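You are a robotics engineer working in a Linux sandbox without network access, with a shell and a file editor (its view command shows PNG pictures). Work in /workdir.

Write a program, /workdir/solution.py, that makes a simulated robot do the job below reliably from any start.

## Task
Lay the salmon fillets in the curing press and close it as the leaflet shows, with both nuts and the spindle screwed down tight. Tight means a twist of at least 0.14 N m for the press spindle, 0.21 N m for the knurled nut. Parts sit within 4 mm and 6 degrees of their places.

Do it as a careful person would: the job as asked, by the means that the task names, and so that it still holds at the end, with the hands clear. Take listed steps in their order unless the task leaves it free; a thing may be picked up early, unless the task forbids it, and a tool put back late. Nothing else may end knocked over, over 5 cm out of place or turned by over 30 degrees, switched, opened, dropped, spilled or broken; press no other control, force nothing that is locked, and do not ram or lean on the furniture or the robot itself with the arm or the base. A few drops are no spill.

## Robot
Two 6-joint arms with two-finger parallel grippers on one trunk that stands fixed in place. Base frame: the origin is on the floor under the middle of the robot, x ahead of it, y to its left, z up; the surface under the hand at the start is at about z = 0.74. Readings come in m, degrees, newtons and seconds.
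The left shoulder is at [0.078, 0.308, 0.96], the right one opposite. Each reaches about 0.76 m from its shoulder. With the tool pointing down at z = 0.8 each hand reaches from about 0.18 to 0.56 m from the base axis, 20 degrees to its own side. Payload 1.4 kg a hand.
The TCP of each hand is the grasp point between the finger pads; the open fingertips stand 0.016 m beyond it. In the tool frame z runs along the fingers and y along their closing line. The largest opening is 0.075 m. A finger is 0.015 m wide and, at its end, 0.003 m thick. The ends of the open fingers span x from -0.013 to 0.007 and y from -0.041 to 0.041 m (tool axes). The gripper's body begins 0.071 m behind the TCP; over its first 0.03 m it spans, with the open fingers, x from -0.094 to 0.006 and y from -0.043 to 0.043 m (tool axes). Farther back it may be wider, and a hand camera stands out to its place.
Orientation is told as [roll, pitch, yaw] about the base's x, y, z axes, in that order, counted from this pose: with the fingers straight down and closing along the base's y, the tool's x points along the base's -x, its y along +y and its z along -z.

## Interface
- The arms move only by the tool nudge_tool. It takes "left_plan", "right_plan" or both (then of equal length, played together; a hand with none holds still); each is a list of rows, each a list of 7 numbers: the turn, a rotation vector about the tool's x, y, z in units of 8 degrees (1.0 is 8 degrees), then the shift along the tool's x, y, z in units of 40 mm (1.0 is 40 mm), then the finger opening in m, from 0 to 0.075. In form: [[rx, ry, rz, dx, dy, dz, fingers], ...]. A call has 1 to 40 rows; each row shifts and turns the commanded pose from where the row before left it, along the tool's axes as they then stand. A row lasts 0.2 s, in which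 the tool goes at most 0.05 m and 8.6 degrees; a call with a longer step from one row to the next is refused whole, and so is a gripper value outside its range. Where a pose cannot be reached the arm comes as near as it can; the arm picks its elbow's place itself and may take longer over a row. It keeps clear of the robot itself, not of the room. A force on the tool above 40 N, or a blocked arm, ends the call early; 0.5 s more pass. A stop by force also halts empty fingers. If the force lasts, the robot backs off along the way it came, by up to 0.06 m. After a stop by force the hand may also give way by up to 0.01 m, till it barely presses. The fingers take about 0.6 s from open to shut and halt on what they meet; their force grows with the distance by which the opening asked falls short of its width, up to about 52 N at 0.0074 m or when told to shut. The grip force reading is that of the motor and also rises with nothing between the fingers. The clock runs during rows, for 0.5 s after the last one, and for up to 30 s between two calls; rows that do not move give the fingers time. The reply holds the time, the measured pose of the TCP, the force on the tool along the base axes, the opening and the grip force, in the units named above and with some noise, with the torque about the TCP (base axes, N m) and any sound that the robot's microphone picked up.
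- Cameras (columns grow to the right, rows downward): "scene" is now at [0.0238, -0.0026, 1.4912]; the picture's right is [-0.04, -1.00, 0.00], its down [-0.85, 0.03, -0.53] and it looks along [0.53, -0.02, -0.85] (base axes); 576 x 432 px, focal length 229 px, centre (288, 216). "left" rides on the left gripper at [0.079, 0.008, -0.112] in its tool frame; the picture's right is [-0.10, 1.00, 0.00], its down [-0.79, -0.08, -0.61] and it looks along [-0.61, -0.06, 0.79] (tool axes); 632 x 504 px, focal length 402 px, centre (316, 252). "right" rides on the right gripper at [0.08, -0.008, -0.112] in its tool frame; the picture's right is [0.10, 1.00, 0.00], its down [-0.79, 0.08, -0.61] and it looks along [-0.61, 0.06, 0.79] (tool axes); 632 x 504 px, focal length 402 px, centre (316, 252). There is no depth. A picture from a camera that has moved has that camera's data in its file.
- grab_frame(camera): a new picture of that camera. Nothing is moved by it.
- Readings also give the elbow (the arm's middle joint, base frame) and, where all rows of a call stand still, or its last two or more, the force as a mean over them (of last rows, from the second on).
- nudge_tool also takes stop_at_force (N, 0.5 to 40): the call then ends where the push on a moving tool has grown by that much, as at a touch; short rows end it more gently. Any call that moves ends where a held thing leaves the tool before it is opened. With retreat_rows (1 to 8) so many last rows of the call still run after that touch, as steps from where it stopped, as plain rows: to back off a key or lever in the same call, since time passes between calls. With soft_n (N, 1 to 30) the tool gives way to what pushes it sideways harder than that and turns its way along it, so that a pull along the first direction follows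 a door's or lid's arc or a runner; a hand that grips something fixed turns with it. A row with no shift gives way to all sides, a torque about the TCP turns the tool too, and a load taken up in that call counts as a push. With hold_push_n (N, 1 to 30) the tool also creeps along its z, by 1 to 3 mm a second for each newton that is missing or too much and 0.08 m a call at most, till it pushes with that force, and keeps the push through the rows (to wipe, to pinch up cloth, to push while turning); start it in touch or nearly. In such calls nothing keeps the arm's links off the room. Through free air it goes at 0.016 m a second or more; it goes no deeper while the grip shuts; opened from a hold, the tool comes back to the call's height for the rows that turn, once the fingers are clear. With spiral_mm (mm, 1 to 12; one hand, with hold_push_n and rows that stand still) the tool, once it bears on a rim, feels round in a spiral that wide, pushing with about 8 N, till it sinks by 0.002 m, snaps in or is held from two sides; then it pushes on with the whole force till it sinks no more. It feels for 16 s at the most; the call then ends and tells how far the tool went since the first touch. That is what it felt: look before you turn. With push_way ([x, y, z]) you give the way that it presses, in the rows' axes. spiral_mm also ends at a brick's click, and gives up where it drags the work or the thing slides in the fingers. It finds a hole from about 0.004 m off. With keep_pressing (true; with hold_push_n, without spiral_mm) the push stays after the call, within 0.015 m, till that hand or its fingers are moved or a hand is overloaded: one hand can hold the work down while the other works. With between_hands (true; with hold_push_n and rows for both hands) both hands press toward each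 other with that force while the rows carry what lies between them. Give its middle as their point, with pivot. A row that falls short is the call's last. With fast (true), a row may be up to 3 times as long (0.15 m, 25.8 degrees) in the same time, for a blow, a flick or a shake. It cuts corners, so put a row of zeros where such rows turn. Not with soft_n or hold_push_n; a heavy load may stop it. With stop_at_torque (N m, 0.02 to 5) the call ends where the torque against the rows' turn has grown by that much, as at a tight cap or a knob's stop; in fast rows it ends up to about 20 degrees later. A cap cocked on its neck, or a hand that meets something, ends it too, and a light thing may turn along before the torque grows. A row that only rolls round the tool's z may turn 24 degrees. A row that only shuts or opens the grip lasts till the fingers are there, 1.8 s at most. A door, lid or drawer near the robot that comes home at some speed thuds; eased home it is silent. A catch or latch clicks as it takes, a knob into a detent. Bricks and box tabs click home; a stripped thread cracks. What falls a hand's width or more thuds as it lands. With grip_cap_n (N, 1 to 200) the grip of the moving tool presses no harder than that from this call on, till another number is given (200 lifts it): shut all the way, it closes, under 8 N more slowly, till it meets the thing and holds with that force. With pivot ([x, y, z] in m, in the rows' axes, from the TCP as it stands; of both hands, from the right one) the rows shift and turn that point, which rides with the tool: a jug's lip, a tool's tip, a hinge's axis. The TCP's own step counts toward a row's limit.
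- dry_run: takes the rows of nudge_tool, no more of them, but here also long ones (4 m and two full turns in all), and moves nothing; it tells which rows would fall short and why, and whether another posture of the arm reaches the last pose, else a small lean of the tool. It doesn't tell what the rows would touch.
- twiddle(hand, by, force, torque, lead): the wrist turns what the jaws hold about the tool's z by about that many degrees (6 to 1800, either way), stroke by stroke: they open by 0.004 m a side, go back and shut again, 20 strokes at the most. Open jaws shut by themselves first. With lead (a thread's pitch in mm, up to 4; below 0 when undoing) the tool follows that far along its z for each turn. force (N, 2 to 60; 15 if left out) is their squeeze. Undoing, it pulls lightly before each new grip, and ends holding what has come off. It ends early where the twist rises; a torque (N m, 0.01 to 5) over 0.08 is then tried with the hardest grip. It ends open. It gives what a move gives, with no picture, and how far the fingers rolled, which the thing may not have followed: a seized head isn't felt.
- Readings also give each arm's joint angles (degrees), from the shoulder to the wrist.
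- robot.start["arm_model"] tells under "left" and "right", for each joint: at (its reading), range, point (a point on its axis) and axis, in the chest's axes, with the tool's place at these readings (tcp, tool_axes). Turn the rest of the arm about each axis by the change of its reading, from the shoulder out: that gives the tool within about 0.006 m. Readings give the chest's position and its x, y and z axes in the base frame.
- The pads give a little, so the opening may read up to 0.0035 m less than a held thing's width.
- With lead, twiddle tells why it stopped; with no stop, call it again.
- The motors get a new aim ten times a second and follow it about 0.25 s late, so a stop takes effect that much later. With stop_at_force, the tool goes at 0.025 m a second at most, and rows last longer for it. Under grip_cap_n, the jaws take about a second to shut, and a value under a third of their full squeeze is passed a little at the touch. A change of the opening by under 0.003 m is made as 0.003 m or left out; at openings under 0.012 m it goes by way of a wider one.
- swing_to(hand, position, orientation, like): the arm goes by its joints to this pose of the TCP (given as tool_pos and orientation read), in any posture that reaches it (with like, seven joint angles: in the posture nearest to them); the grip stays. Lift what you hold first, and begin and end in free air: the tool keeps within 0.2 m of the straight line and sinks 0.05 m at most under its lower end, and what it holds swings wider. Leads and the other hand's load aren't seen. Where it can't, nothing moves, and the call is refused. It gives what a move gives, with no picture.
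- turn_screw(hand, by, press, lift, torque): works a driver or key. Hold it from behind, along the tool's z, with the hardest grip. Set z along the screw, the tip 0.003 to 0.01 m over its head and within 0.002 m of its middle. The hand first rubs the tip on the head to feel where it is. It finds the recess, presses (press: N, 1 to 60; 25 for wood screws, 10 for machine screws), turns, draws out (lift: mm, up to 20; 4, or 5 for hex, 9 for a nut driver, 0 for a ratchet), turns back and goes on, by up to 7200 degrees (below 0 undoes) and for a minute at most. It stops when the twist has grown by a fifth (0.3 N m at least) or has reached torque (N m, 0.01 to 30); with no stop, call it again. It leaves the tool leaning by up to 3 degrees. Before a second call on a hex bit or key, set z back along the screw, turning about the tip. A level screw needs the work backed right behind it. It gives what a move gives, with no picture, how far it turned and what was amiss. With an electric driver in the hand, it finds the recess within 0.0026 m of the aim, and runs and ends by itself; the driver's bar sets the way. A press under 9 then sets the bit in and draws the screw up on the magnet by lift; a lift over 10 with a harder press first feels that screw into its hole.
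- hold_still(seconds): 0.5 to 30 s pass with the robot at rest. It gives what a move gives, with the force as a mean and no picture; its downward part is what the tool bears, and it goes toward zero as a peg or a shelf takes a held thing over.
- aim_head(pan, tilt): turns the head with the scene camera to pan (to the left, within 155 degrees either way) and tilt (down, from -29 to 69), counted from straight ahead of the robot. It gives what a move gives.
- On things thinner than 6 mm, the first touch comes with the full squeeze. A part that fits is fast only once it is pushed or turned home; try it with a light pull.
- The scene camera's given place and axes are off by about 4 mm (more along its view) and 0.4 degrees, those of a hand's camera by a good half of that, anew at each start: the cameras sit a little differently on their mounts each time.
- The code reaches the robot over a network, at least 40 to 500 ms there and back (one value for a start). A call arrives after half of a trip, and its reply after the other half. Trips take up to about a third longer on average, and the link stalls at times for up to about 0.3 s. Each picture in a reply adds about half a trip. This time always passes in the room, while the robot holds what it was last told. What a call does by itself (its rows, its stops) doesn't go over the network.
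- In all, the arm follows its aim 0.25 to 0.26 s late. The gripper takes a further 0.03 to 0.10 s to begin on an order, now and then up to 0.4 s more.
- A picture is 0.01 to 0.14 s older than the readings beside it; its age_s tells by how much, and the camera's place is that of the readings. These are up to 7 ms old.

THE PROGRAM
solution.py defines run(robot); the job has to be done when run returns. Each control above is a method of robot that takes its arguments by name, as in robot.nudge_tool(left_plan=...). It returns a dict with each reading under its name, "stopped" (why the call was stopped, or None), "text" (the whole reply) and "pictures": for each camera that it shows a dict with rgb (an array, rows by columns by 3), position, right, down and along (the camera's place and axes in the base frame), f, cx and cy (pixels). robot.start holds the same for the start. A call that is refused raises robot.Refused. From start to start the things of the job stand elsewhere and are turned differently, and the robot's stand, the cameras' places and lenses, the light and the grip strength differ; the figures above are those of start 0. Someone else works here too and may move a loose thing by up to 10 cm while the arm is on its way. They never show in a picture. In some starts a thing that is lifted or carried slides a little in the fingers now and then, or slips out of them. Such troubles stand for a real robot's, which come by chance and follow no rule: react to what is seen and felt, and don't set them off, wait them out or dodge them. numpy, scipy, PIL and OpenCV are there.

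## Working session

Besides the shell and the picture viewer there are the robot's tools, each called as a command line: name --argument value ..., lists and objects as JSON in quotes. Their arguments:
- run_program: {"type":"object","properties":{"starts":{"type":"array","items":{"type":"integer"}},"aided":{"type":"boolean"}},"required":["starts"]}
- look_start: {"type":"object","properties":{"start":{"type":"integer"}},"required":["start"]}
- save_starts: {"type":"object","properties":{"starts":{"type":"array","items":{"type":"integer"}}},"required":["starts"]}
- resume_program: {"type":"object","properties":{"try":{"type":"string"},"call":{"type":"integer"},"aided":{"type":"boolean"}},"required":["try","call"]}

Start 0 reads:
time: 0.0
left_tool_pos: [0.2848, 0.4235, 1.0141]
left_orientation: [0.3, 0.5, 0.5]
left_force: [0.5, 0.6, 0.1]
left_wrist_torque: [0.04, -0.01, -0.01]
left_width: 0.075
left_grasp_force: 0.1
left_joint angles: [-24.5, 5.9, 0.0, 90.7, 83.7, 90.5, -24.0]
left_elbow: [0.103, 0.3189, 1.223]
right_tool_pos: [0.337, -0.2052, 0.9674]
right_orientation: [0.5, -0.1, 0.5]
right_force: [-0.9, 0.4, -0.9]
right_wrist_torque: [0.01, 0.0, 0.0]
right_width: 0.075
right_grasp_force: 0.0
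right_joint angles: [16.3, 13.5, 0.0, 92.2, 74.0, 89.6, 15.8]
right_elbow: [0.138, -0.277, 1.2168]
chest position: [0.0, -0.0001, 0.9601]
chest axes: [[1.0, -0.0004, 0.0], [0.0004, 1.0, 0.0], [0.0, 0.0, 1.0]]
head pan, tilt: [-2.2, 57.8]
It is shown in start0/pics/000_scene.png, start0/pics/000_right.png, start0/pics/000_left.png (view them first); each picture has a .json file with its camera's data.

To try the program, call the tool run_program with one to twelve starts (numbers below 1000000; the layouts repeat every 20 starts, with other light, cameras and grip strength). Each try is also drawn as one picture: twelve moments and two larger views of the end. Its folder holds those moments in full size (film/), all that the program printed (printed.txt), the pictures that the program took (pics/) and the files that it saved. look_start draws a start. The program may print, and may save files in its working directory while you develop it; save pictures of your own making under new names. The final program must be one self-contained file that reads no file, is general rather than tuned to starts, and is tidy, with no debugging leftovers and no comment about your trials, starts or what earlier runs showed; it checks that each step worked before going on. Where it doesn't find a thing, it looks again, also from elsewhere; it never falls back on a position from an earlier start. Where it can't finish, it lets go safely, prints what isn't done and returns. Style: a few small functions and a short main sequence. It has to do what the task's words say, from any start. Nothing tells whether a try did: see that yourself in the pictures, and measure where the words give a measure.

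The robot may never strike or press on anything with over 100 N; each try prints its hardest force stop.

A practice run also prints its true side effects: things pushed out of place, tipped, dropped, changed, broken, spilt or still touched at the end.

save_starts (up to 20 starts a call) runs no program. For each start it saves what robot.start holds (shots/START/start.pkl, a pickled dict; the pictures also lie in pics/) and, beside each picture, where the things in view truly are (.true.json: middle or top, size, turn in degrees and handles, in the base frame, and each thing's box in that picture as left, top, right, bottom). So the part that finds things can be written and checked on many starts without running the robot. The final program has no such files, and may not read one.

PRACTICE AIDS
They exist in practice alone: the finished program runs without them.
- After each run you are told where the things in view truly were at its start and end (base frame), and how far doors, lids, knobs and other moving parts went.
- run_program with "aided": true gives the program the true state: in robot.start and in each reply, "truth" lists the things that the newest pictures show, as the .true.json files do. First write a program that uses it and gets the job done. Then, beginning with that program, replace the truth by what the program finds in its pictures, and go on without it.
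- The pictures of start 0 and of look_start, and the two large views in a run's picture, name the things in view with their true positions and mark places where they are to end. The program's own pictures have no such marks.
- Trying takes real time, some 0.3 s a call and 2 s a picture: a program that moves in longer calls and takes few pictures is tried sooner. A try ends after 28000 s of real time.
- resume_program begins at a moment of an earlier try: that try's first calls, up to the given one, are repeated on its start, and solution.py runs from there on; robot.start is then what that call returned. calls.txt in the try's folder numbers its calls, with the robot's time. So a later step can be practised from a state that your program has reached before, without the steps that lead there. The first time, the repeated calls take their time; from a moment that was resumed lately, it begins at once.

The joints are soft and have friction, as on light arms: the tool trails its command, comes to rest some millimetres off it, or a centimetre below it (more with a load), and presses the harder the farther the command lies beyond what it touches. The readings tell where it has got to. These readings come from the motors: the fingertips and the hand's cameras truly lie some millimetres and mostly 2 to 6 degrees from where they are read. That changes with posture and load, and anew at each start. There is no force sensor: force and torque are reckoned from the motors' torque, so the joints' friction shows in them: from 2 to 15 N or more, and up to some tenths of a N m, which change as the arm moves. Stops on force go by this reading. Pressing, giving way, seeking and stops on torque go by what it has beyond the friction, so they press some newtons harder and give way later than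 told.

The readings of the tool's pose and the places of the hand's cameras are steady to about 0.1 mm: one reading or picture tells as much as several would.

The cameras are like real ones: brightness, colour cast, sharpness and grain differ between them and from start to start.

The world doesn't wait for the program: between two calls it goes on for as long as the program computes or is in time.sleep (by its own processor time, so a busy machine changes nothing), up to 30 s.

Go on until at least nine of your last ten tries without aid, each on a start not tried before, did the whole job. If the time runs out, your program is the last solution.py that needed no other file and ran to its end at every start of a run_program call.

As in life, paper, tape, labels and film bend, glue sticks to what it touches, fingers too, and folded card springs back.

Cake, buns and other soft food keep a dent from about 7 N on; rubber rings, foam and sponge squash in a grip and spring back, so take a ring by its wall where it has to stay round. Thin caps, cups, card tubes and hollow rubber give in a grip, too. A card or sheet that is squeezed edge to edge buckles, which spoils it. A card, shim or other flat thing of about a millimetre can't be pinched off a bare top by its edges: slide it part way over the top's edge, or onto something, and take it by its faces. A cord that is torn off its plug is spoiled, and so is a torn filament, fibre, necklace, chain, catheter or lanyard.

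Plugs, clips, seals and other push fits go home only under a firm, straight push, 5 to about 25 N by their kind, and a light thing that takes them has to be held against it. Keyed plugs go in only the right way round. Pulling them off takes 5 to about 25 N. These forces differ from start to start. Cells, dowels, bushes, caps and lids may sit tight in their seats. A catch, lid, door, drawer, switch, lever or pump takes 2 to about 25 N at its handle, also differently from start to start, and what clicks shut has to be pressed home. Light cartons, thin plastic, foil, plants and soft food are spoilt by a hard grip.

```bash
cd /workdir; ls -laR . | head -50; cat start0/pics/*.json; nproc; free -g; python3 -c "import numpy, scipy, cv2, PIL; print(numpy.__version__, scipy.__version__, cv2.__version__, PIL.__version__)"; python3 --version
```

```text
.:
total 16
drwxr-xr-x  4 agent agent 4096 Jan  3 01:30 .
drwxr-xr-x 22 root  root  4096 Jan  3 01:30 ..
drwxr-xr-x  2 agent agent 4096 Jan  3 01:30 pics
drwxr-xr-x  3 agent agent 4096 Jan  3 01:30 start0

./pics:
total 8
drwxr-xr-x 2 agent agent 4096 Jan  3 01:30 .
drwxr-xr-x 4 agent agent 4096 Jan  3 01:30 ..

./start0:
total 12
drwxr-xr-x 3 agent agent 4096 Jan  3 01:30 .
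drwxr-xr-x 4 agent agent 4096 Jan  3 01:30 ..
drwxr-xr-x 2 agent agent 4096 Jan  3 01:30 pics

./start0/pics:
total 1296
drwxr-xr-x 2 agent agent   4096 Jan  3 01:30 .
drwxr-xr-x 3 agent agent   4096 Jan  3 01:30 ..
-rw-r--r-- 1 agent agent    196 Jan  1  1970 000_left.json
-rw-r--r-- 1 agent agent 482579 Jan  1  1970 000_left.png
-rw-r--r-- 1 agent agent    197 Jan  1  1970 000_right.json
-rw-r--r-- 1 agent agent 460079 Jan  1  1970 000_right.png
-rw-r--r-- 1 agent agent    199 Jan  1  1970 000_scene.json
-rw-r--r-- 1 agent agent 356997 Jan  1  1970 000_scene.png
{"position": [0.2057, 0.4311, 1.1266], "right": [0.089, 0.996, 0.005], "down": [0.7933, -0.0739, 0.6043], "along": [0.6023, -0.0497, -0.7968], "f": 401.9, "cx": 316.0, "cy": 252.0, "age_s": 0.037}{"position": [0.2573, -0.2147, 1.0789], "right": [-0.1059, 0.9943, 0.0083], "down": [0.7852, 0.0785, 0.6141], "along": [0.61, 0.0717, -0.7892], "f": 401.9, "cx": 316.0, "cy": 252.0, "age_s": 0.037}{"position": [0.0238, -0.0026, 1.4912], "right": [-0.038, -0.9993, 0.0], "down": [-0.8451, 0.0322, -0.5336], "along": [0.5332, -0.0203, -0.8457], "f": 229.2, "cx": 288.0, "cy": 216.0, "age_s": 0.043}2
               total        used        free      shared  buff/cache   available
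Mem:               3           0           3           0           0           3
Swap:              0           0           0
2.3.5 1.16.1 4.12.0 12.3.0
Python 3.13.15
```

View /workdir/start0/pics/000_scene.png

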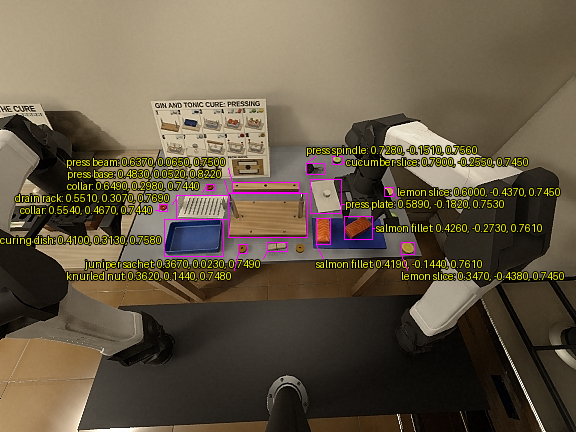

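View /workdir/start0/pics/000_right.png

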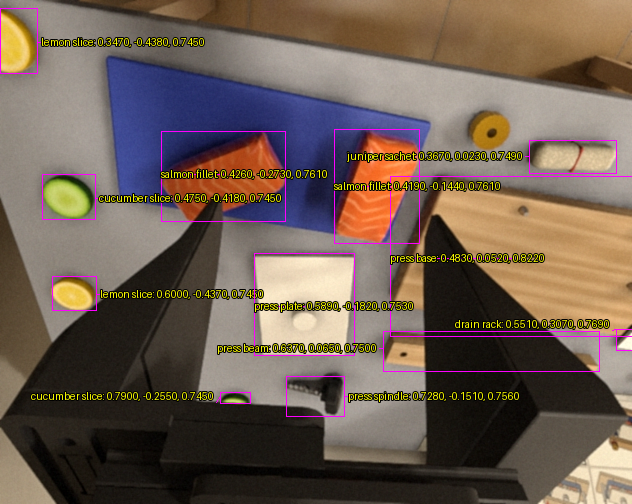

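View /workdir/start0/pics/000_left.png

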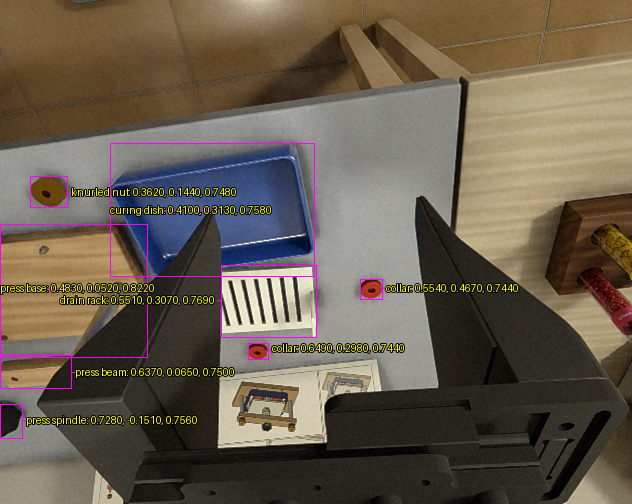

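save_starts --starts '[0,1,2,3,4,5,6,7,8,9,10,11,12,13,14,15,16,17,18,19]'

```text
shots/0: start.pkl, pics/000_scene.true.json, pics/000_right.true.json, pics/000_left.true.json
shots/1: start.pkl, pics/000_scene.true.json, pics/000_right.true.json, pics/000_left.true.json
shots/2: start.pkl, pics/000_scene.true.json, pics/000_right.true.json, pics/000_left.true.json
shots/3: start.pkl, pics/000_scene.true.json, pics/000_right.true.json, pics/000_left.true.json
shots/4: start.pkl, pics/000_scene.true.json, pics/000_right.true.json, pics/000_left.true.json
shots/5: start.pkl, pics/000_scene.true.json, pics/000_right.true.json, pics/000_left.true.json
shots/6: start.pkl, pics/000_scene.true.json, pics/000_right.true.json, pics/000_left.true.json
shots/7: start.pkl, pics/000_scene.true.json, pics/000_right.true.json, pics/000_left.true.json
shots/8: start.pkl, pics/000_scene.true.json, pics/000_right.true.json, pics/000_left.true.json
shots/9: start.pkl, pics/000_scene.true.json, pics/000_right.true.json, pics/000_left.true.json
shots/10: start.pkl, pics/000_scene.true.json, pics/000_right.true.json, pics/000_left.true.json
shots/11: start.pkl, pics/000_scene.true.json, pics/000_right.true.json, pics/000_left.true.json
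shots/12: start.pkl, pics/000_scene.true.json, pics/000_right.true.json, pics/000_left.true.json
shots/13: start.pkl, pics/000_scene.true.json, pics/000_right.true.json, pics/000_left.true.json
shots/14: start.pkl, pics/000_scene.true.json, pics/000_right.true.json, pics/000_left.true.json
shots/15: start.pkl, pics/000_scene.true.json, pics/000_right.true.json, pics/000_left.true.json
shots/16: start.pkl, pics/000_scene.true.json, pics/000_right.true.json, pics/000_left.true.json
shots/17: start.pkl, pics/000_scene.true.json, pics/000_right.true.json, pics/000_left.true.json
shots/18: start.pkl, pics/000_scene.true.json, pics/000_right.true.json, pics/000_left.true.json
shots/19: start.pkl, pics/000_scene.true.json, pics/000_right.true.json, pics/000_left.true.json
```

```bash
cd /workdir; ls -R shots/0; cat shots/0/pics/000_scene.true.json; python3 -c "
import pickle
d=pickle.load(open('shots/0/start.pkl','rb'))
for k,v in d.items():
    if k!='pictures': print(k, ':', v)
print({k:{a:(b.shape if hasattr(b,'shape') else b) for a,b in v.items()} for k,v in d['pictures'].items()})
"
```

```text
shots/0:
pics
start.pkl

shots/0/pics:
000_left.json
000_left.png
000_left.true.json
000_right.json
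000_right.png
000_right.true.json
000_scene.json
000_scene.png
000_scene.true.json
{"time_s": 0.0, "things": [{"name": "press base", "centre": [0.483, 0.052, 0.822], "size": [0.28, 0.15, 0.164], "yaw": -92.0, "tilt": 0, "foot_top_z": [0.74, 0.904], "box": [228, 193, 307, 237]}, {"name": "curing dish", "centre": [0.41, 0.313, 0.758], "size": [0.184, 0.118, 0.036], "yaw": -88.0, "tilt": 0, "foot_top_z": [0.74, 0.776], "box": [164, 219, 223, 256]}, {"name": "drain rack", "centre": [0.551, 0.307, 0.769], "size": [0.172, 0.106, 0.058], "yaw": -94.0, "tilt": 0, "foot_top_z": [0.74, 0.798], "box": [176, 195, 228, 219]}, {"name": "salmon fillet", "centre": [0.419, -0.144, 0.761], "size": [0.049, 0.096, 0.026], "yaw": -96.0, "tilt": 0, "foot_top_z": [0.748, 0.774], "box": [316, 218, 330, 244]}, {"name": "lemon slice", "centre": [0.6, -0.437, 0.745], "size": [0.042, 0.041, 0.01], "yaw": -83.0, "tilt": 0, "foot_top_z": [0.74, 0.75], "box": [384, 187, 393, 196]}, {"name": "cucumber slice", "centre": [0.79, -0.255, 0.745], "size": [0.042, 0.041, 0.01], "yaw": 90.0, "tilt": 0, "foot_top_z": [0.74, 0.75], "box": [332, 156, 342, 164]}, {"name": "salmon fillet", "centre": [0.426, -0.273, 0.761], "size": [0.049, 0.096, 0.026], "yaw": -150.0, "tilt": 0, "foot_top_z": [0.748, 0.774], "box": [344, 216, 372, 239]}, {"name": "lemon slice", "centre": [0.347, -0.438, 0.745], "size": [0.042, 0.041, 0.01], "yaw": 117.0, "tilt": 0, "foot_top_z": [0.74, 0.75], "box": [401, 242, 414, 254]}, {"name": "cucumber slice", "centre": [0.475, -0.418, 0.745], "size": [0.042, 0.041, 0.01], "yaw": 26.0, "tilt": 0, "foot_top_z": [0.74, 0.75]}, {"name": "juniper sachet", "centre": [0.367, 0.023, 0.749], "size": [0.022, 0.07, 0.018], "yaw": -174.0, "tilt": 0, "foot_top_z": [0.74, 0.758], "box": [267, 242, 287, 251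]}, {"name": "press plate", "centre": [0.589, -0.182, 0.753], "size": [0.156, 0.104, 0.026], "yaw": -172.0, "tilt": 0, "foot_top_z": [0.74, 0.766], "box": [310, 179, 341, 213]}, {"name": "press beam", "centre": [0.637, 0.065, 0.75], "size": [0.272, 0.038, 0.02], "yaw": -92.0, "tilt": 0, "foot_top_z": [0.74, 0.76], "box": [232, 182, 299, 192]}, {"name": "collar", "centre": [0.554, 0.467, 0.744], "size": [0.028, 0.028, 0.009], "yaw": 6.0, "tilt": 0, "foot_top_z": [0.74, 0.749], "box": [159, 204, 167, 211]}, {"name": "collar", "centre": [0.649, 0.298, 0.744], "size": [0.028, 0.028, 0.009], "yaw": -110.0, "tilt": 0, "foot_top_z": [0.74, 0.749], "box": [206, 184, 214, 190]}, {"name": "press spindle", "centre": [0.728, -0.151, 0.756], "size": [0.048, 0.047, 0.075], "yaw": -171.0, "tilt": 74, "foot_top_z": [0.723, 0.789], "box": [306, 163, 324, 174]}, {"name": "knurled nut", "centre": [0.362, 0.144, 0.748], "size": [0.03, 0.03, 0.016], "yaw": 136.0, "tilt": 0, "foot_top_z": [0.74, 0.756], "box": [238, 244, 247, 253]}]}stopped : None
text : time: 0.0
left_tool_pos: [0.2848, 0.4235, 1.0141]
left_orientation: [0.3, 0.5, 0.5]
left_force: [0.5, 0.6, 0.1]
left_wrist_torque: [0.04, -0.01, -0.01]
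left_width: 0.075
left_grasp_force: 0.1
left_joint angles: [-24.5, 5.9, 0.0, 90.7, 83.7, 90.5, -24.0]
left_elbow: [0.103, 0.3189, 1.223]
right_tool_pos: [0.337, -0.2052, 0.9674]
right_orientation: [0.5, -0.1, 0.5]
right_force: [-0.9, 0.4, -0.9]
right_wrist_torque: [0.01, 0.0, 0.0]
right_width: 0.075
right_grasp_force: 0.0
right_joint angles: [16.3, 13.5, 0.0, 92.2, 74.0, 89.6, 15.8]
right_elbow: [0.138, -0.277, 1.2168]
chest position: [0.0, -0.0001, 0.9601]
chest axes: [[1.0, -0.0004, 0.0], [0.0004, 1.0, 0.0], [0.0, 0.0, 1.0]]
head pan, tilt: [-2.2, 57.8]
time : 0.0
left_tool_pos : [0.2848, 0.4235, 1.0141]
left_orientation : [0.3, 0.5, 0.5]
left_force : [0.5, 0.6, 0.1]
left_wrist_torque : [0.04, -0.01, -0.01]
left_width : 0.075
left_grasp_force : 0.1
left_joint angles : [-24.5, 5.9, 0.0, 90.7, 83.7, 90.5, -24.0]
left_elbow : [0.103, 0.3189, 1.223]
right_tool_pos : [0.337, -0.2052, 0.9674]
right_orientation : [0.5, -0.1, 0.5]
right_force : [-0.9, 0.4, -0.9]
right_wrist_torque : [0.01, 0.0, 0.0]
right_width : 0.075
right_grasp_force : 0.0
right_joint angles : [16.3, 13.5, 0.0, 92.2, 74.0, 89.6, 15.8]
right_elbow : [0.138, -0.277, 1.2168]
chest position : [0.0, -0.0001, 0.9601]
chest axes : [[1.0, -0.0004, 0.0], [0.0004, 1.0, 0.0], [0.0, 0.0, 1.0]]
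head pan, tilt : [-2.2, 57.8]
arm_model : {'left': {'at': [-24.52, 5.87, 0.0, 90.73, 83.75, 90.49, -23.97], 'range': [[-148.0, 173.0], [-88.0, 118.0], [0.0, 0.0], [2.0, 175.0], [-88.0, 88.0], [2.0, 178.0], [-118.0, 118.0]], 'point': [[0.06, 0.3, -0.0409], [0.0782, 0.3083, 0.0], [0.0782, 0.3083, 0.0], [0.1028, 0.3195, 0.2626], [0.3305, 0.4234, 0.2941], [0.366, 0.4396, 0.2198], [0.3297, 0.4234, 0.1848]], 'axis': [[0.0, 0.0, -1.0], [-0.415, 0.9098, 0.0], [0.0, 0.0, 0.0], [-0.415, 0.9098, 0.0], [-0.415, 0.9098, 0.0], [0.9098, 0.415, -0.0061], [0.0091, -0.0053, 0.9999]], 'slides': [False, False, False, False, False, False, False], 'tcp': [0.2845, 0.4236, 0.0542], 'tool_axes': [[-0.9999, -0.0096, 0.0091], [-0.0095, 0.9999, 0.0054], [-0.0091, 0.0053, -0.9999]]}, 'right': {'at': [16.33, 13.54, 0.0, 92.23, 73.96, 89.58, 15.79], 'range': [[-148.0, 173.0], [-88.0, 118.0], [0.0, 0.0], [2.0, 175.0], [-88.0, 88.0], [2.0, 178.0], [-118.0, 118.0]], 'point': [[0.06, -0.3, -0.0409], [0.0792, -0.2944, 0.0], [0.0792, -0.2944, 0.0], [0.1385, -0.277, 0.2567], [0.3804, -0.2061, 0.2478], [0.4187, -0.1949, 0.174], [0.3809, -0.2058, 0.1385]], 'axis': [[0.0, 0.0, 1.0], [-0.2811, 0.9597, 0.0], [0.0, 0.0, 0.0], [-0.2811, 0.9597, 0.0], [-0.2811, 0.9597, 0.0], [-0.9597, -0.2811, -0.0046], [0.0024, 0.0083, -1.0]], 'slides': [False, False, False, False, False, False, False], 'tcp': [0.3372, -0.2051, 0.0074], 'tool_axes': [[-1.0, -0.0094, -0.0024], [-0.0094, 0.9999, 0.0082], [0.0024, 0.0083, -1.0]]}}
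{'scene': {'position': (3,), 'right': (3,), 'down': (3,), 'along': (3,), 'f': 229.2, 'cx': 288.0, 'cy': 216.0, 'age_s': 0.043, 'rgb': (432, 576, 3)}, 'right': {'position': (3,), 'right': (3,), 'down': (3,), 'along': (3,), 'f': 401.9, 'cx': 316.0, 'cy': 252.0, 'age_s': 0.037, 'rgb': (504, 632, 3)}, 'left': {'position': (3,), 'right': (3,), 'down': (3,), 'along': (3,), 'f': 401.9, 'cx': 316.0, 'cy': 252.0, 'age_s': 0.037, 'rgb': (504, 632, 3)}}
```

```bash
cd /workdir; python3 -c "
from PIL import Image
im=Image.open('shots/0/pics/000_scene.png').crop((130,90,440,280)).resize((1550,950),Image.LANCZOS); im.save('pics/a.png')
ims=[Image.open(f'shots/{i}/pics/000_scene.png').crop((108,80,468,290)) for i in range(20)]
W=Image.new('RGB',(360*4,210*5))
for i,m in enumerate(ims): W.paste(m,(360*(i%4),210*(i//4)))
W.save('pics/b.png')
"
```

```text
(no output)
```

View /workdir/pics/a.png

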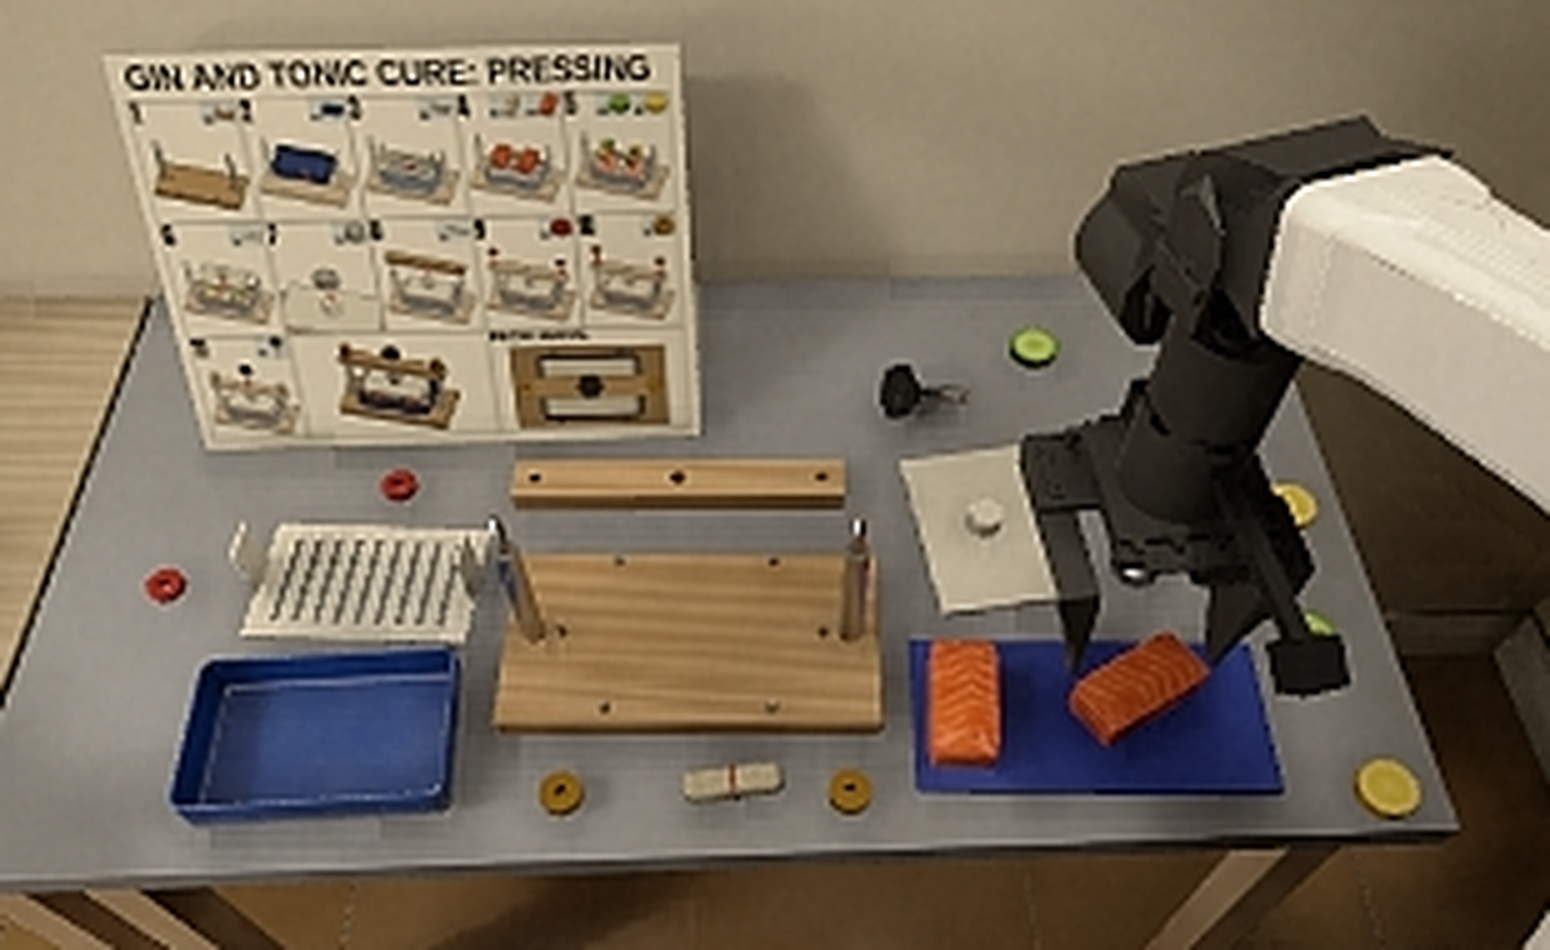

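View /workdir/pics/b.png

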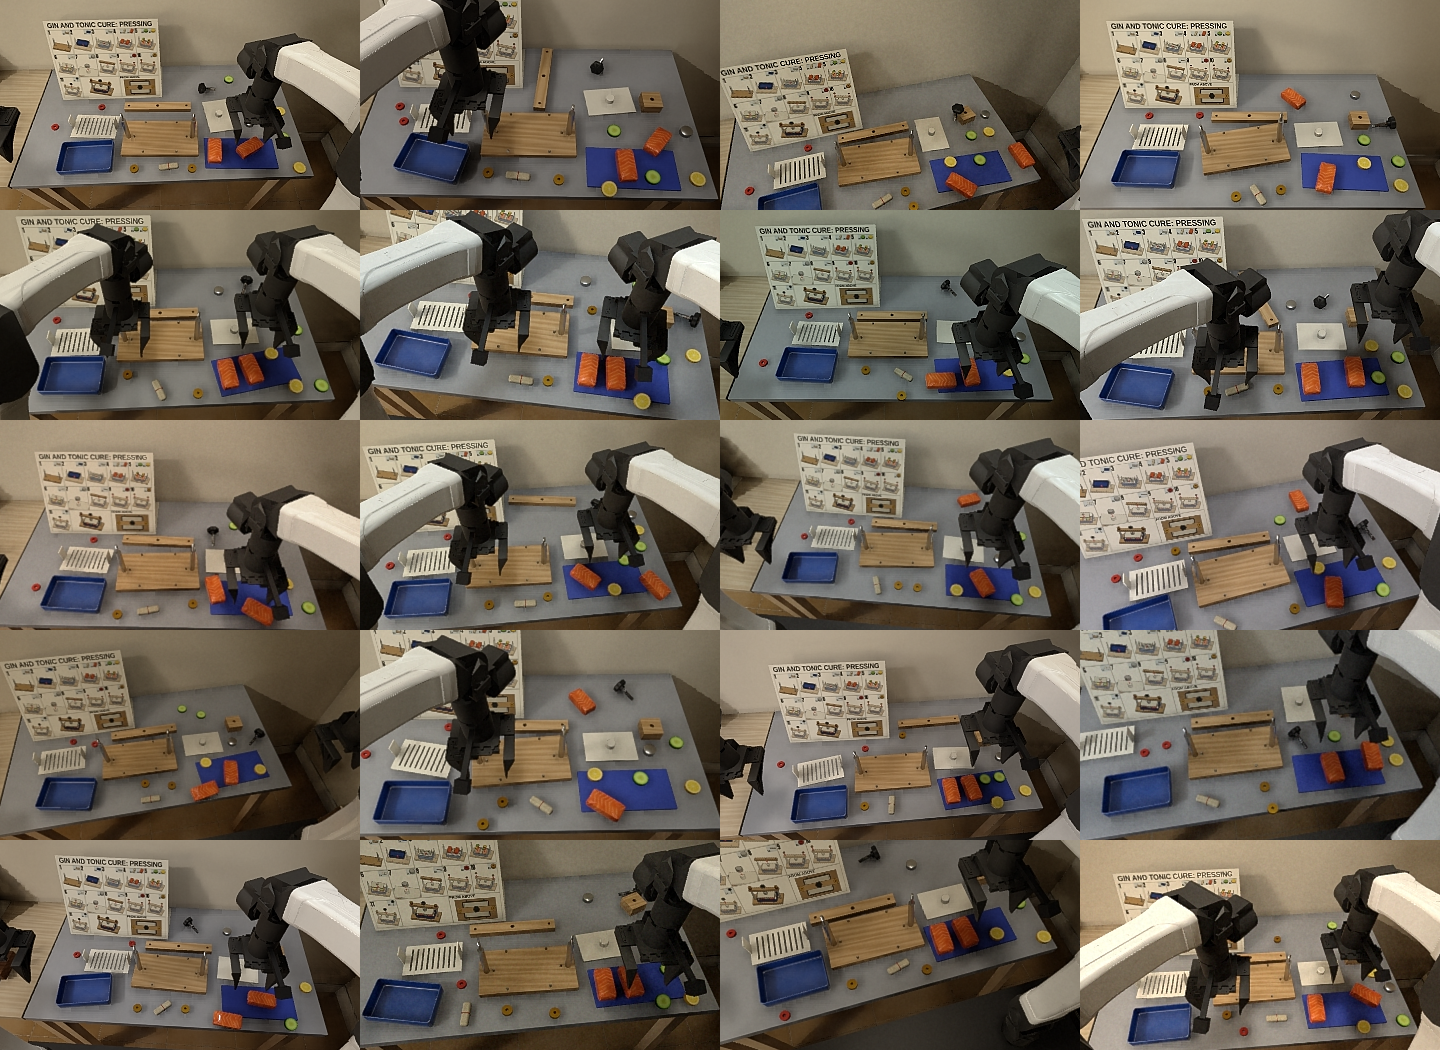

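```bash
cd /workdir; cat > tr.py <<'E'
import json,sys,pickle
def things(s):
    out=[]
    for c in ['scene','left','right']:
        for t in json.load(open(f'shots/{s}/pics/000_{c}.true.json'))['things']:
            if not any(o['name']==t['name'] and o['centre']==t['centre'] for o in out): out.append(t)
    return out
if __name__=='__main__':
    from collections import defaultdict
    D=defaultdict(list)
    for s in range(20):
        for t in things(s): D[t['name']].append((s,t))
    for n,l in D.items():
        print(n, l[0][1]['size'], len(l), set(k for _,t in l for k in t))
        print('   ', '; '.join(f"{s}:({t['centre'][0]:.2f},{t['centre'][1]:.2f},{t['centre'][2]:.3f}) {t['yaw']:.0f}"+(f" t{t['tilt']}" if t['tilt'] else '') for s,t in l))
E
python3 tr.py
```

```text
press base [0.28, 0.15, 0.164] 20 {'tilt', 'yaw', 'foot_top_z', 'size', 'name', 'centre', 'box'}
    0:(0.48,0.05,0.822) -92; 1:(0.46,0.04,0.822) -90; 2:(0.48,-0.06,0.822) -95; 3:(0.52,0.05,0.822) -79; 4:(0.49,0.04,0.822) -91; 5:(0.48,0.12,0.822) -89; 6:(0.54,0.05,0.822) -90; 7:(0.46,0.05,0.822) -92; 8:(0.51,0.10,0.822) -87; 9:(0.46,0.06,0.822) -92; 10:(0.48,0.06,0.822) -86; 11:(0.46,-0.07,0.822) -88; 12:(0.53,0.06,0.822) -91; 13:(0.47,0.05,0.822) -86; 14:(0.46,-0.01,0.822) -90; 15:(0.47,-0.00,0.822) -91; 16:(0.47,0.06,0.822) -93; 17:(0.49,-0.02,0.822) -91; 18:(0.46,-0.06,0.822) -90; 19:(0.49,-0.01,0.822) -89
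curing dish [0.184, 0.118, 0.036] 20 {'tilt', 'yaw', 'foot_top_z', 'size', 'name', 'centre', 'box'}
    0:(0.41,0.31,0.758) -88; 1:(0.37,0.32,0.758) -103; 2:(0.38,0.24,0.758) -88; 3:(0.43,0.35,0.758) -92; 4:(0.37,0.31,0.758) -92; 5:(0.37,0.42,0.758) 85; 6:(0.43,0.32,0.758) -93; 7:(0.36,0.34,0.758) 79; 8:(0.42,0.36,0.758) -93; 9:(0.36,0.34,0.758) 88; 10:(0.37,0.36,0.758) -86; 11:(0.37,0.23,0.758) -83; 12:(0.42,0.32,0.758) -101; 13:(0.34,0.33,0.758) -91; 14:(0.35,0.25,0.758) -89; 15:(0.38,0.28,0.758) -88; 16:(0.38,0.36,0.758) -82; 17:(0.42,0.33,0.758) 78; 18:(0.38,0.19,0.758) 91; 19:(0.36,0.29,0.758) -88
drain rack [0.172, 0.106, 0.058] 20 {'tilt', 'yaw', 'foot_top_z', 'size', 'name', 'centre', 'box'}
    0:(0.55,0.31,0.769) -94; 1:(0.52,0.32,0.769) -90; 2:(0.52,0.21,0.769) -90; 3:(0.57,0.34,0.769) -90; 4:(0.50,0.31,0.769) -90; 5:(0.51,0.38,0.769) -88; 6:(0.57,0.32,0.769) -92; 7:(0.51,0.31,0.769) -91; 8:(0.56,0.36,0.769) -94; 9:(0.51,0.33,0.769) -90; 10:(0.52,0.32,0.769) -90; 11:(0.51,0.18,0.769) -89; 12:(0.58,0.36,0.769) -90; 13:(0.49,0.34,0.769) -101; 14:(0.49,0.27,0.769) -80; 15:(0.57,0.40,0.769) 91; 16:(0.52,0.32,0.769) -90; 17:(0.57,0.27,0.769) -90; 18:(0.52,0.21,0.769) -90; 19:(0.52,0.31,0.769) -91
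salmon fillet [0.049, 0.096, 0.026] 40 {'tilt', 'yaw', 'foot_top_z', 'size', 'name', 'centre', 'box'}
    0:(0.42,-0.14,0.761) -96; 0:(0.43,-0.27,0.761) -150; 1:(0.43,-0.34,0.758) -130 t7; 1:(0.35,-0.24,0.761) -89; 2:(0.31,-0.30,0.761) 130; 2:(0.36,-0.56,0.753) -87; 3:(0.74,-0.12,0.753) 132; 3:(0.40,-0.20,0.761) 73; 4:(0.35,-0.17,0.761) -83; 4:(0.37,-0.24,0.761) -77; 5:(0.37,-0.08,0.761) -94; 5:(0.37,-0.16,0.761) -88; 6:(0.37,-0.12,0.761) -177; 6:(0.41,-0.22,0.761) -84; 7:(0.36,-0.16,0.761) -91; 7:(0.38,-0.29,0.761) -94; 8:(0.44,-0.10,0.761) 101; 8:(0.36,-0.23,0.761) -32; 9:(0.39,-0.19,0.761) -47; 9:(0.34,-0.41,0.758) -60 t7; 10:(0.77,-0.24,0.753) -157; 10:(0.36,-0.26,0.761) -64; 11:(0.72,-0.34,0.753) 94; 11:(0.33,-0.32,0.761) -108; 12:(0.34,-0.15,0.760) 11 t16; 12:(0.40,-0.27,0.761) 77; 13:(0.70,-0.15,0.753) 121; 13:(0.33,-0.18,0.761) -35; 14:(0.35,-0.22,0.761) -89; 14:(0.36,-0.29,0.761) -83; 15:(0.38,-0.41,0.761) 83; 15:(0.36,-0.28,0.761) -90; 16:(0.29,-0.14,0.758) -8 t13; 16:(0.38,-0.27,0.761) -10; 17:(0.42,-0.23,0.761) -92; 17:(0.42,-0.30,0.761) -86; 18:(0.39,-0.25,0.761) -92; 18:(0.39,-0.33,0.761) -86; 19:(0.37,-0.21,0.761) -93; 19:(0.41,-0.39,0.761) -40
lemon slice [0.042, 0.041, 0.01] 39 {'tilt', 'yaw', 'foot_top_z', 'size', 'name', 'centre', 'box'}
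    0:(0.60,-0.44,0.745) -83; 0:(0.35,-0.44,0.745) 117; 1:(0.29,-0.18,0.751) -94 t19; 1:(0.32,-0.44,0.745) -143; 2:(0.49,-0.50,0.745) 32; 2:(0.40,-0.30,0.753) 106; 3:(0.46,-0.33,0.753) 6; 3:(0.38,-0.43,0.745) 82; 4:(0.42,-0.32,0.753) 94; 4:(0.31,-0.37,0.749) -46 t13; 5:(0.30,-0.23,0.752) 150 t20; 5:(0.46,-0.39,0.745) -139; 6:(0.35,-0.39,0.750) 126 t16; 6:(0.41,-0.36,0.753) -174; 7:(0.31,-0.43,0.745) -110; 7:(0.47,-0.38,0.745) 99; 8:(0.47,-0.34,0.751) 124 t19; 9:(0.34,-0.28,0.753) -90; 9:(0.57,-0.43,0.745) 2; 10:(0.33,-0.17,0.753) 157; 10:(0.35,-0.44,0.745) 91; 11:(0.42,-0.31,0.753) 154; 11:(0.39,-0.54,0.745) 115; 12:(0.46,-0.19,0.753) 168; 12:(0.40,-0.38,0.753) -47; 13:(0.42,-0.16,0.753) 123; 13:(0.39,-0.43,0.745) 10; 14:(0.34,-0.49,0.745) 21; 14:(0.30,-0.37,0.752) -108 t22; 15:(0.43,-0.49,0.745) -73; 15:(0.36,-0.49,0.745) 152; 16:(0.49,-0.35,0.745) -120; 16:(0.44,-0.45,0.745) 176; 17:(0.50,-0.50,0.745) 158; 17:(0.35,-0.46,0.750) 158 t17; 18:(0.31,-0.56,0.745) 99; 18:(0.36,-0.42,0.753) 98; 19:(0.30,-0.36,0.750) -165 t16; 19:(0.51,-0.46,0.745) -46
cucumber slice [0.042, 0.041, 0.01] 38 {'tilt', 'yaw', 'foot_top_z', 'size', 'name', 'centre', 'box'}
    0:(0.79,-0.26,0.745) 90; 0:(0.47,-0.42,0.745) 26; 1:(0.32,-0.31,0.753) 80; 1:(0.48,-0.22,0.745) -152; 2:(0.38,-0.41,0.753) -96; 2:(0.50,-0.43,0.745) 123; 3:(0.47,-0.45,0.745) -91; 3:(0.55,-0.35,0.745) -49; 4:(0.31,-0.45,0.745) 149; 4:(0.52,-0.43,0.745) 21; 5:(0.71,-0.24,0.745) -141; 5:(0.44,-0.29,0.751) -88 t19; 6:(0.47,-0.42,0.745) -26; 7:(0.36,-0.36,0.753) 101; 7:(0.43,-0.45,0.745) 114; 8:(0.39,-0.40,0.745) 90; 8:(0.74,-0.20,0.745) 124; 9:(0.44,-0.34,0.753) -167; 9:(0.50,-0.42,0.745) -110; 10:(0.31,-0.37,0.753) -68; 10:(0.59,-0.44,0.745) -116; 11:(0.65,-0.25,0.745) -23; 11:(0.30,-0.47,0.751) 6 t18; 12:(0.77,-0.15,0.745) 20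; 12:(0.72,-0.23,0.745) 108; 13:(0.41,-0.29,0.753) -89; 13:(0.54,-0.42,0.745) -38; 14:(0.39,-0.35,0.753) -86; 14:(0.40,-0.41,0.753) -46; 15:(0.51,-0.43,0.745) 112; 15:(0.48,-0.33,0.745) -49; 16:(0.29,-0.36,0.749) -32 t13; 17:(0.35,-0.38,0.751) 152 t18; 17:(0.45,-0.42,0.753) -49; 18:(0.54,-0.54,0.745) -65; 18:(0.45,-0.54,0.745) -161; 19:(0.31,-0.49,0.745) -13; 19:(0.76,-0.37,0.745) 90
juniper sachet [0.022, 0.07, 0.018] 20 {'tilt', 'yaw', 'foot_top_z', 'size', 'name', 'centre', 'box'}
    0:(0.37,0.02,0.749) -174; 1:(0.32,0.07,0.749) -6; 2:(0.33,-0.04,0.749) -161; 3:(0.35,0.01,0.749) -57; 4:(0.32,0.04,0.749) 113; 5:(0.33,0.10,0.749) -3; 6:(0.40,-0.00,0.749) 148; 7:(0.34,0.06,0.749) 18; 8:(0.37,0.12,0.749) -168; 9:(0.32,0.01,0.749) -2; 10:(0.32,0.12,0.749) 109; 11:(0.32,0.01,0.749) -42; 12:(0.35,0.04,0.749) -1; 13:(0.34,-0.01,0.749) 144; 14:(0.32,0.00,0.749) 83; 15:(0.32,0.09,0.749) 153; 16:(0.33,0.08,0.749) 41; 17:(0.37,0.16,0.749) -97; 18:(0.34,-0.11,0.749) 15; 19:(0.35,-0.08,0.749) -2
press plate [0.156, 0.104, 0.026] 20 {'tilt', 'yaw', 'foot_top_z', 'size', 'name', 'centre', 'box'}
    0:(0.59,-0.18,0.753) -172; 1:(0.59,-0.22,0.753) -84; 2:(0.55,-0.28,0.753) -6; 3:(0.58,-0.20,0.753) -87; 4:(0.52,-0.21,0.753) -90; 5:(0.54,-0.20,0.753) 2; 6:(0.58,-0.21,0.753) -94; 7:(0.52,-0.22,0.753) -93; 8:(0.57,-0.15,0.753) -91; 9:(0.52,-0.21,0.753) -90; 10:(0.51,-0.20,0.753) -94; 11:(0.52,-0.32,0.753) -90; 12:(0.56,-0.20,0.753) -92; 13:(0.53,-0.22,0.753) -89; 14:(0.50,-0.26,0.753) -94; 15:(0.63,-0.24,0.753) -4; 16:(0.51,-0.20,0.753) -95; 17:(0.57,-0.26,0.753) -85; 18:(0.52,-0.32,0.753) -90; 19:(0.52,-0.27,0.753) -90
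press beam [0.272, 0.038, 0.02] 20 {'tilt', 'yaw', 'foot_top_z', 'size', 'name', 'centre', 'box'}
    0:(0.64,0.07,0.750) -92; 1:(0.69,-0.00,0.750) -6; 2:(0.60,-0.07,0.750) -90; 3:(0.65,0.04,0.750) -90; 4:(0.60,0.04,0.750) -90; 5:(0.61,0.11,0.750) -90; 6:(0.65,0.04,0.750) -90; 7:(0.69,-0.01,0.750) -158; 8:(0.65,0.11,0.750) -92; 9:(0.76,-0.09,0.750) -98; 10:(0.60,0.04,0.750) -90; 11:(0.59,-0.06,0.750) -94; 12:(0.66,0.03,0.750) -89; 13:(0.60,0.04,0.750) -90; 14:(0.70,-0.19,0.750) -89; 15:(0.59,-0.01,0.750) -92; 16:(0.60,0.04,0.750) -91; 17:(0.66,0.02,0.750) -90; 18:(0.57,-0.02,0.750) -89; 19:(0.60,-0.01,0.750) -90
collar [0.028, 0.028, 0.009] 37 {'tilt', 'yaw', 'foot_top_z', 'size', 'name', 'centre', 'box'}
    0:(0.55,0.47,0.744) 6; 0:(0.65,0.30,0.744) -110; 1:(0.50,0.44,0.744) 137; 1:(0.56,0.47,0.744) -54; 2:(0.48,0.38,0.744) -40; 2:(0.60,0.18,0.744) 44; 3:(0.66,0.41,0.744) -109; 3:(0.67,0.22,0.744) -115; 4:(0.60,0.41,0.744) 97; 4:(0.61,0.23,0.744) -105; 5:(0.60,0.48,0.744) -92; 6:(0.66,0.37,0.744) -90; 6:(0.45,0.48,0.744) 62; 8:(0.45,0.51,0.744) 60; 8:(0.66,0.36,0.744) -90; 9:(0.50,0.47,0.744) -145; 9:(0.61,0.28,0.744) -90; 10:(0.51,0.44,0.744) -9; 10:(0.61,0.27,0.744) 56; 11:(0.61,0.24,0.744) -83; 11:(0.55,0.31,0.744) -156; 12:(0.64,0.24,0.744) -106; 12:(0.66,0.33,0.744) -87; 13:(0.51,0.52,0.744) -109; 13:(0.61,0.28,0.744) -92; 14:(0.54,0.43,0.744) -161; 14:(0.58,0.09,0.744) -20; 15:(0.53,0.21,0.744) 180; 15:(0.52,0.28,0.744) -69; 16:(0.54,0.45,0.744) -120; 16:(0.61,0.24,0.744) -85; 17:(0.47,0.18,0.744) 129; 17:(0.66,0.25,0.744) -21; 18:(0.29,0.23,0.744) 101; 18:(0.59,0.35,0.744) -70; 19:(0.61,0.38,0.744) 136; 19:(0.32,0.03,0.744) -32
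press spindle [0.048, 0.047, 0.075] 19 {'tilt', 'yaw', 'foot_top_z', 'size', 'name', 'centre', 'box'}
    0:(0.73,-0.15,0.756) -171 t74; 1:(0.75,-0.20,0.756) -115 t74; 2:(0.59,-0.40,0.777) 175; 3:(0.61,-0.43,0.756) 0 t74; 4:(0.72,-0.28,0.756) 68 t74; 5:(0.59,-0.38,0.756) -31 t74; 6:(0.79,-0.20,0.756) 133 t74; 7:(0.67,-0.25,0.756) -129 t74; 8:(0.68,-0.11,0.756) 89 t74; 9:(0.69,-0.28,0.756) 49 t74; 10:(0.46,-0.41,0.756) -76 t74; 11:(0.52,-0.52,0.756) 110 t74; 12:(0.54,-0.42,0.756) 36 t74; 13:(0.74,-0.30,0.756) 131 t74; 15:(0.48,-0.21,0.756) 117 t74; 16:(0.71,-0.01,0.756) 137 t74; 17:(0.77,-0.40,0.756) -10 t73; 18:(0.77,-0.12,0.756) 4 t74; 19:(0.61,-0.48,0.756) -81 t74
knurled nut [0.03, 0.03, 0.016] 10 {'tilt', 'yaw', 'foot_top_z', 'size', 'name', 'centre', 'box'}
    0:(0.36,0.14,0.748) 136; 5:(0.33,0.03,0.748) 139; 6:(0.41,0.12,0.748) 24; 7:(0.33,0.14,0.748) 96; 7:(0.33,-0.07,0.748) -122; 8:(0.35,0.21,0.748) -81; 8:(0.39,-0.02,0.748) -48; 11:(0.60,0.12,0.748) -34; 14:(0.33,0.10,0.748) -130; 16:(0.32,0.17,0.748) 84
thrust cap [0.037, 0.037, 0.016] 17 {'tilt', 'yaw', 'foot_top_z', 'size', 'name', 'centre', 'box'}
    1:(0.48,-0.44,0.748) 100; 2:(0.58,-0.53,0.748) -49; 3:(0.77,-0.37,0.748) 156; 4:(0.71,-0.18,0.748) 73; 5:(0.71,-0.06,0.748) -105; 6:(0.56,-0.44,0.748) 8; 7:(0.65,-0.14,0.748) 98; 9:(0.65,-0.43,0.748) 81; 10:(0.47,-0.33,0.748) -60; 12:(0.55,-0.32,0.748) -64; 13:(0.51,-0.34,0.748) -91; 14:(0.49,-0.45,0.748) 156; 15:(0.72,-0.38,0.748) -135; 16:(0.70,-0.17,0.748) 154; 17:(0.77,-0.25,0.748) 98; 18:(0.70,-0.26,0.748) -13; 19:(0.44,-0.50,0.748) -69
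```

look_start --start 3

```text
time: 0.0
left_tool_pos: [0.2829, 0.4289, 0.9977]
left_orientation: [0.3, 0.1, 0.5]
left_force: [0.7, 0.0, -0.1]
left_wrist_torque: [0.0, 0.01, 0.0]
left_width: 0.0751
left_grasp_force: 0.0
left_joint angles: [-25.7, 5.3, 0.0, 95.0, 79.6, 90.3, -25.2]
left_elbow: [0.1, 0.3191, 1.2231]
right_tool_pos: [0.2331, -0.4915, 0.9674]
right_orientation: [-0.2, 0.5, -0.5]
right_force: [0.2, -0.6, 0.2]
right_wrist_torque: [0.0, 0.01, 0.01]
right_width: 0.0751
right_grasp_force: 0.1
right_joint angles: [-41.1, 4.2, 0.0, 103.2, 72.9, 90.5, -40.6]
right_elbow: [0.0891, -0.3259, 1.2229]
chest position: [-0.0002, 0.0001, 0.96]
chest axes: [[1.0, -0.0004, 0.0], [0.0004, 1.0, 0.0], [0.0, 0.0, 1.0]]
head pan, tilt: [0.1, 53.9]
pictures: runs/002_start3/pics/000_scene.png, runs/002_start3/pics/000_right.png, runs/002_start3/pics/000_left.png
```

View /workdir/runs/002_start3/pics/000_scene.png

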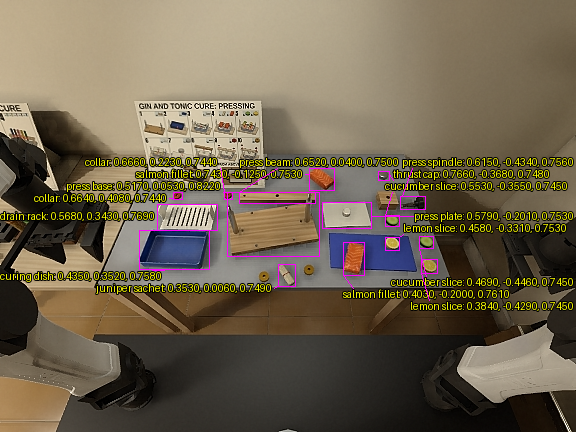

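```bash
cd /workdir; python3 -c "
from PIL import Image
im=Image.open('shots/3/pics/000_scene.png').crop((120,90,470,300)).resize((1575,945),Image.LANCZOS); im.save('pics/a.png')
"; ls runs runs/*
```

```text
runs:
002_start3

runs/002_start3:
pics
```

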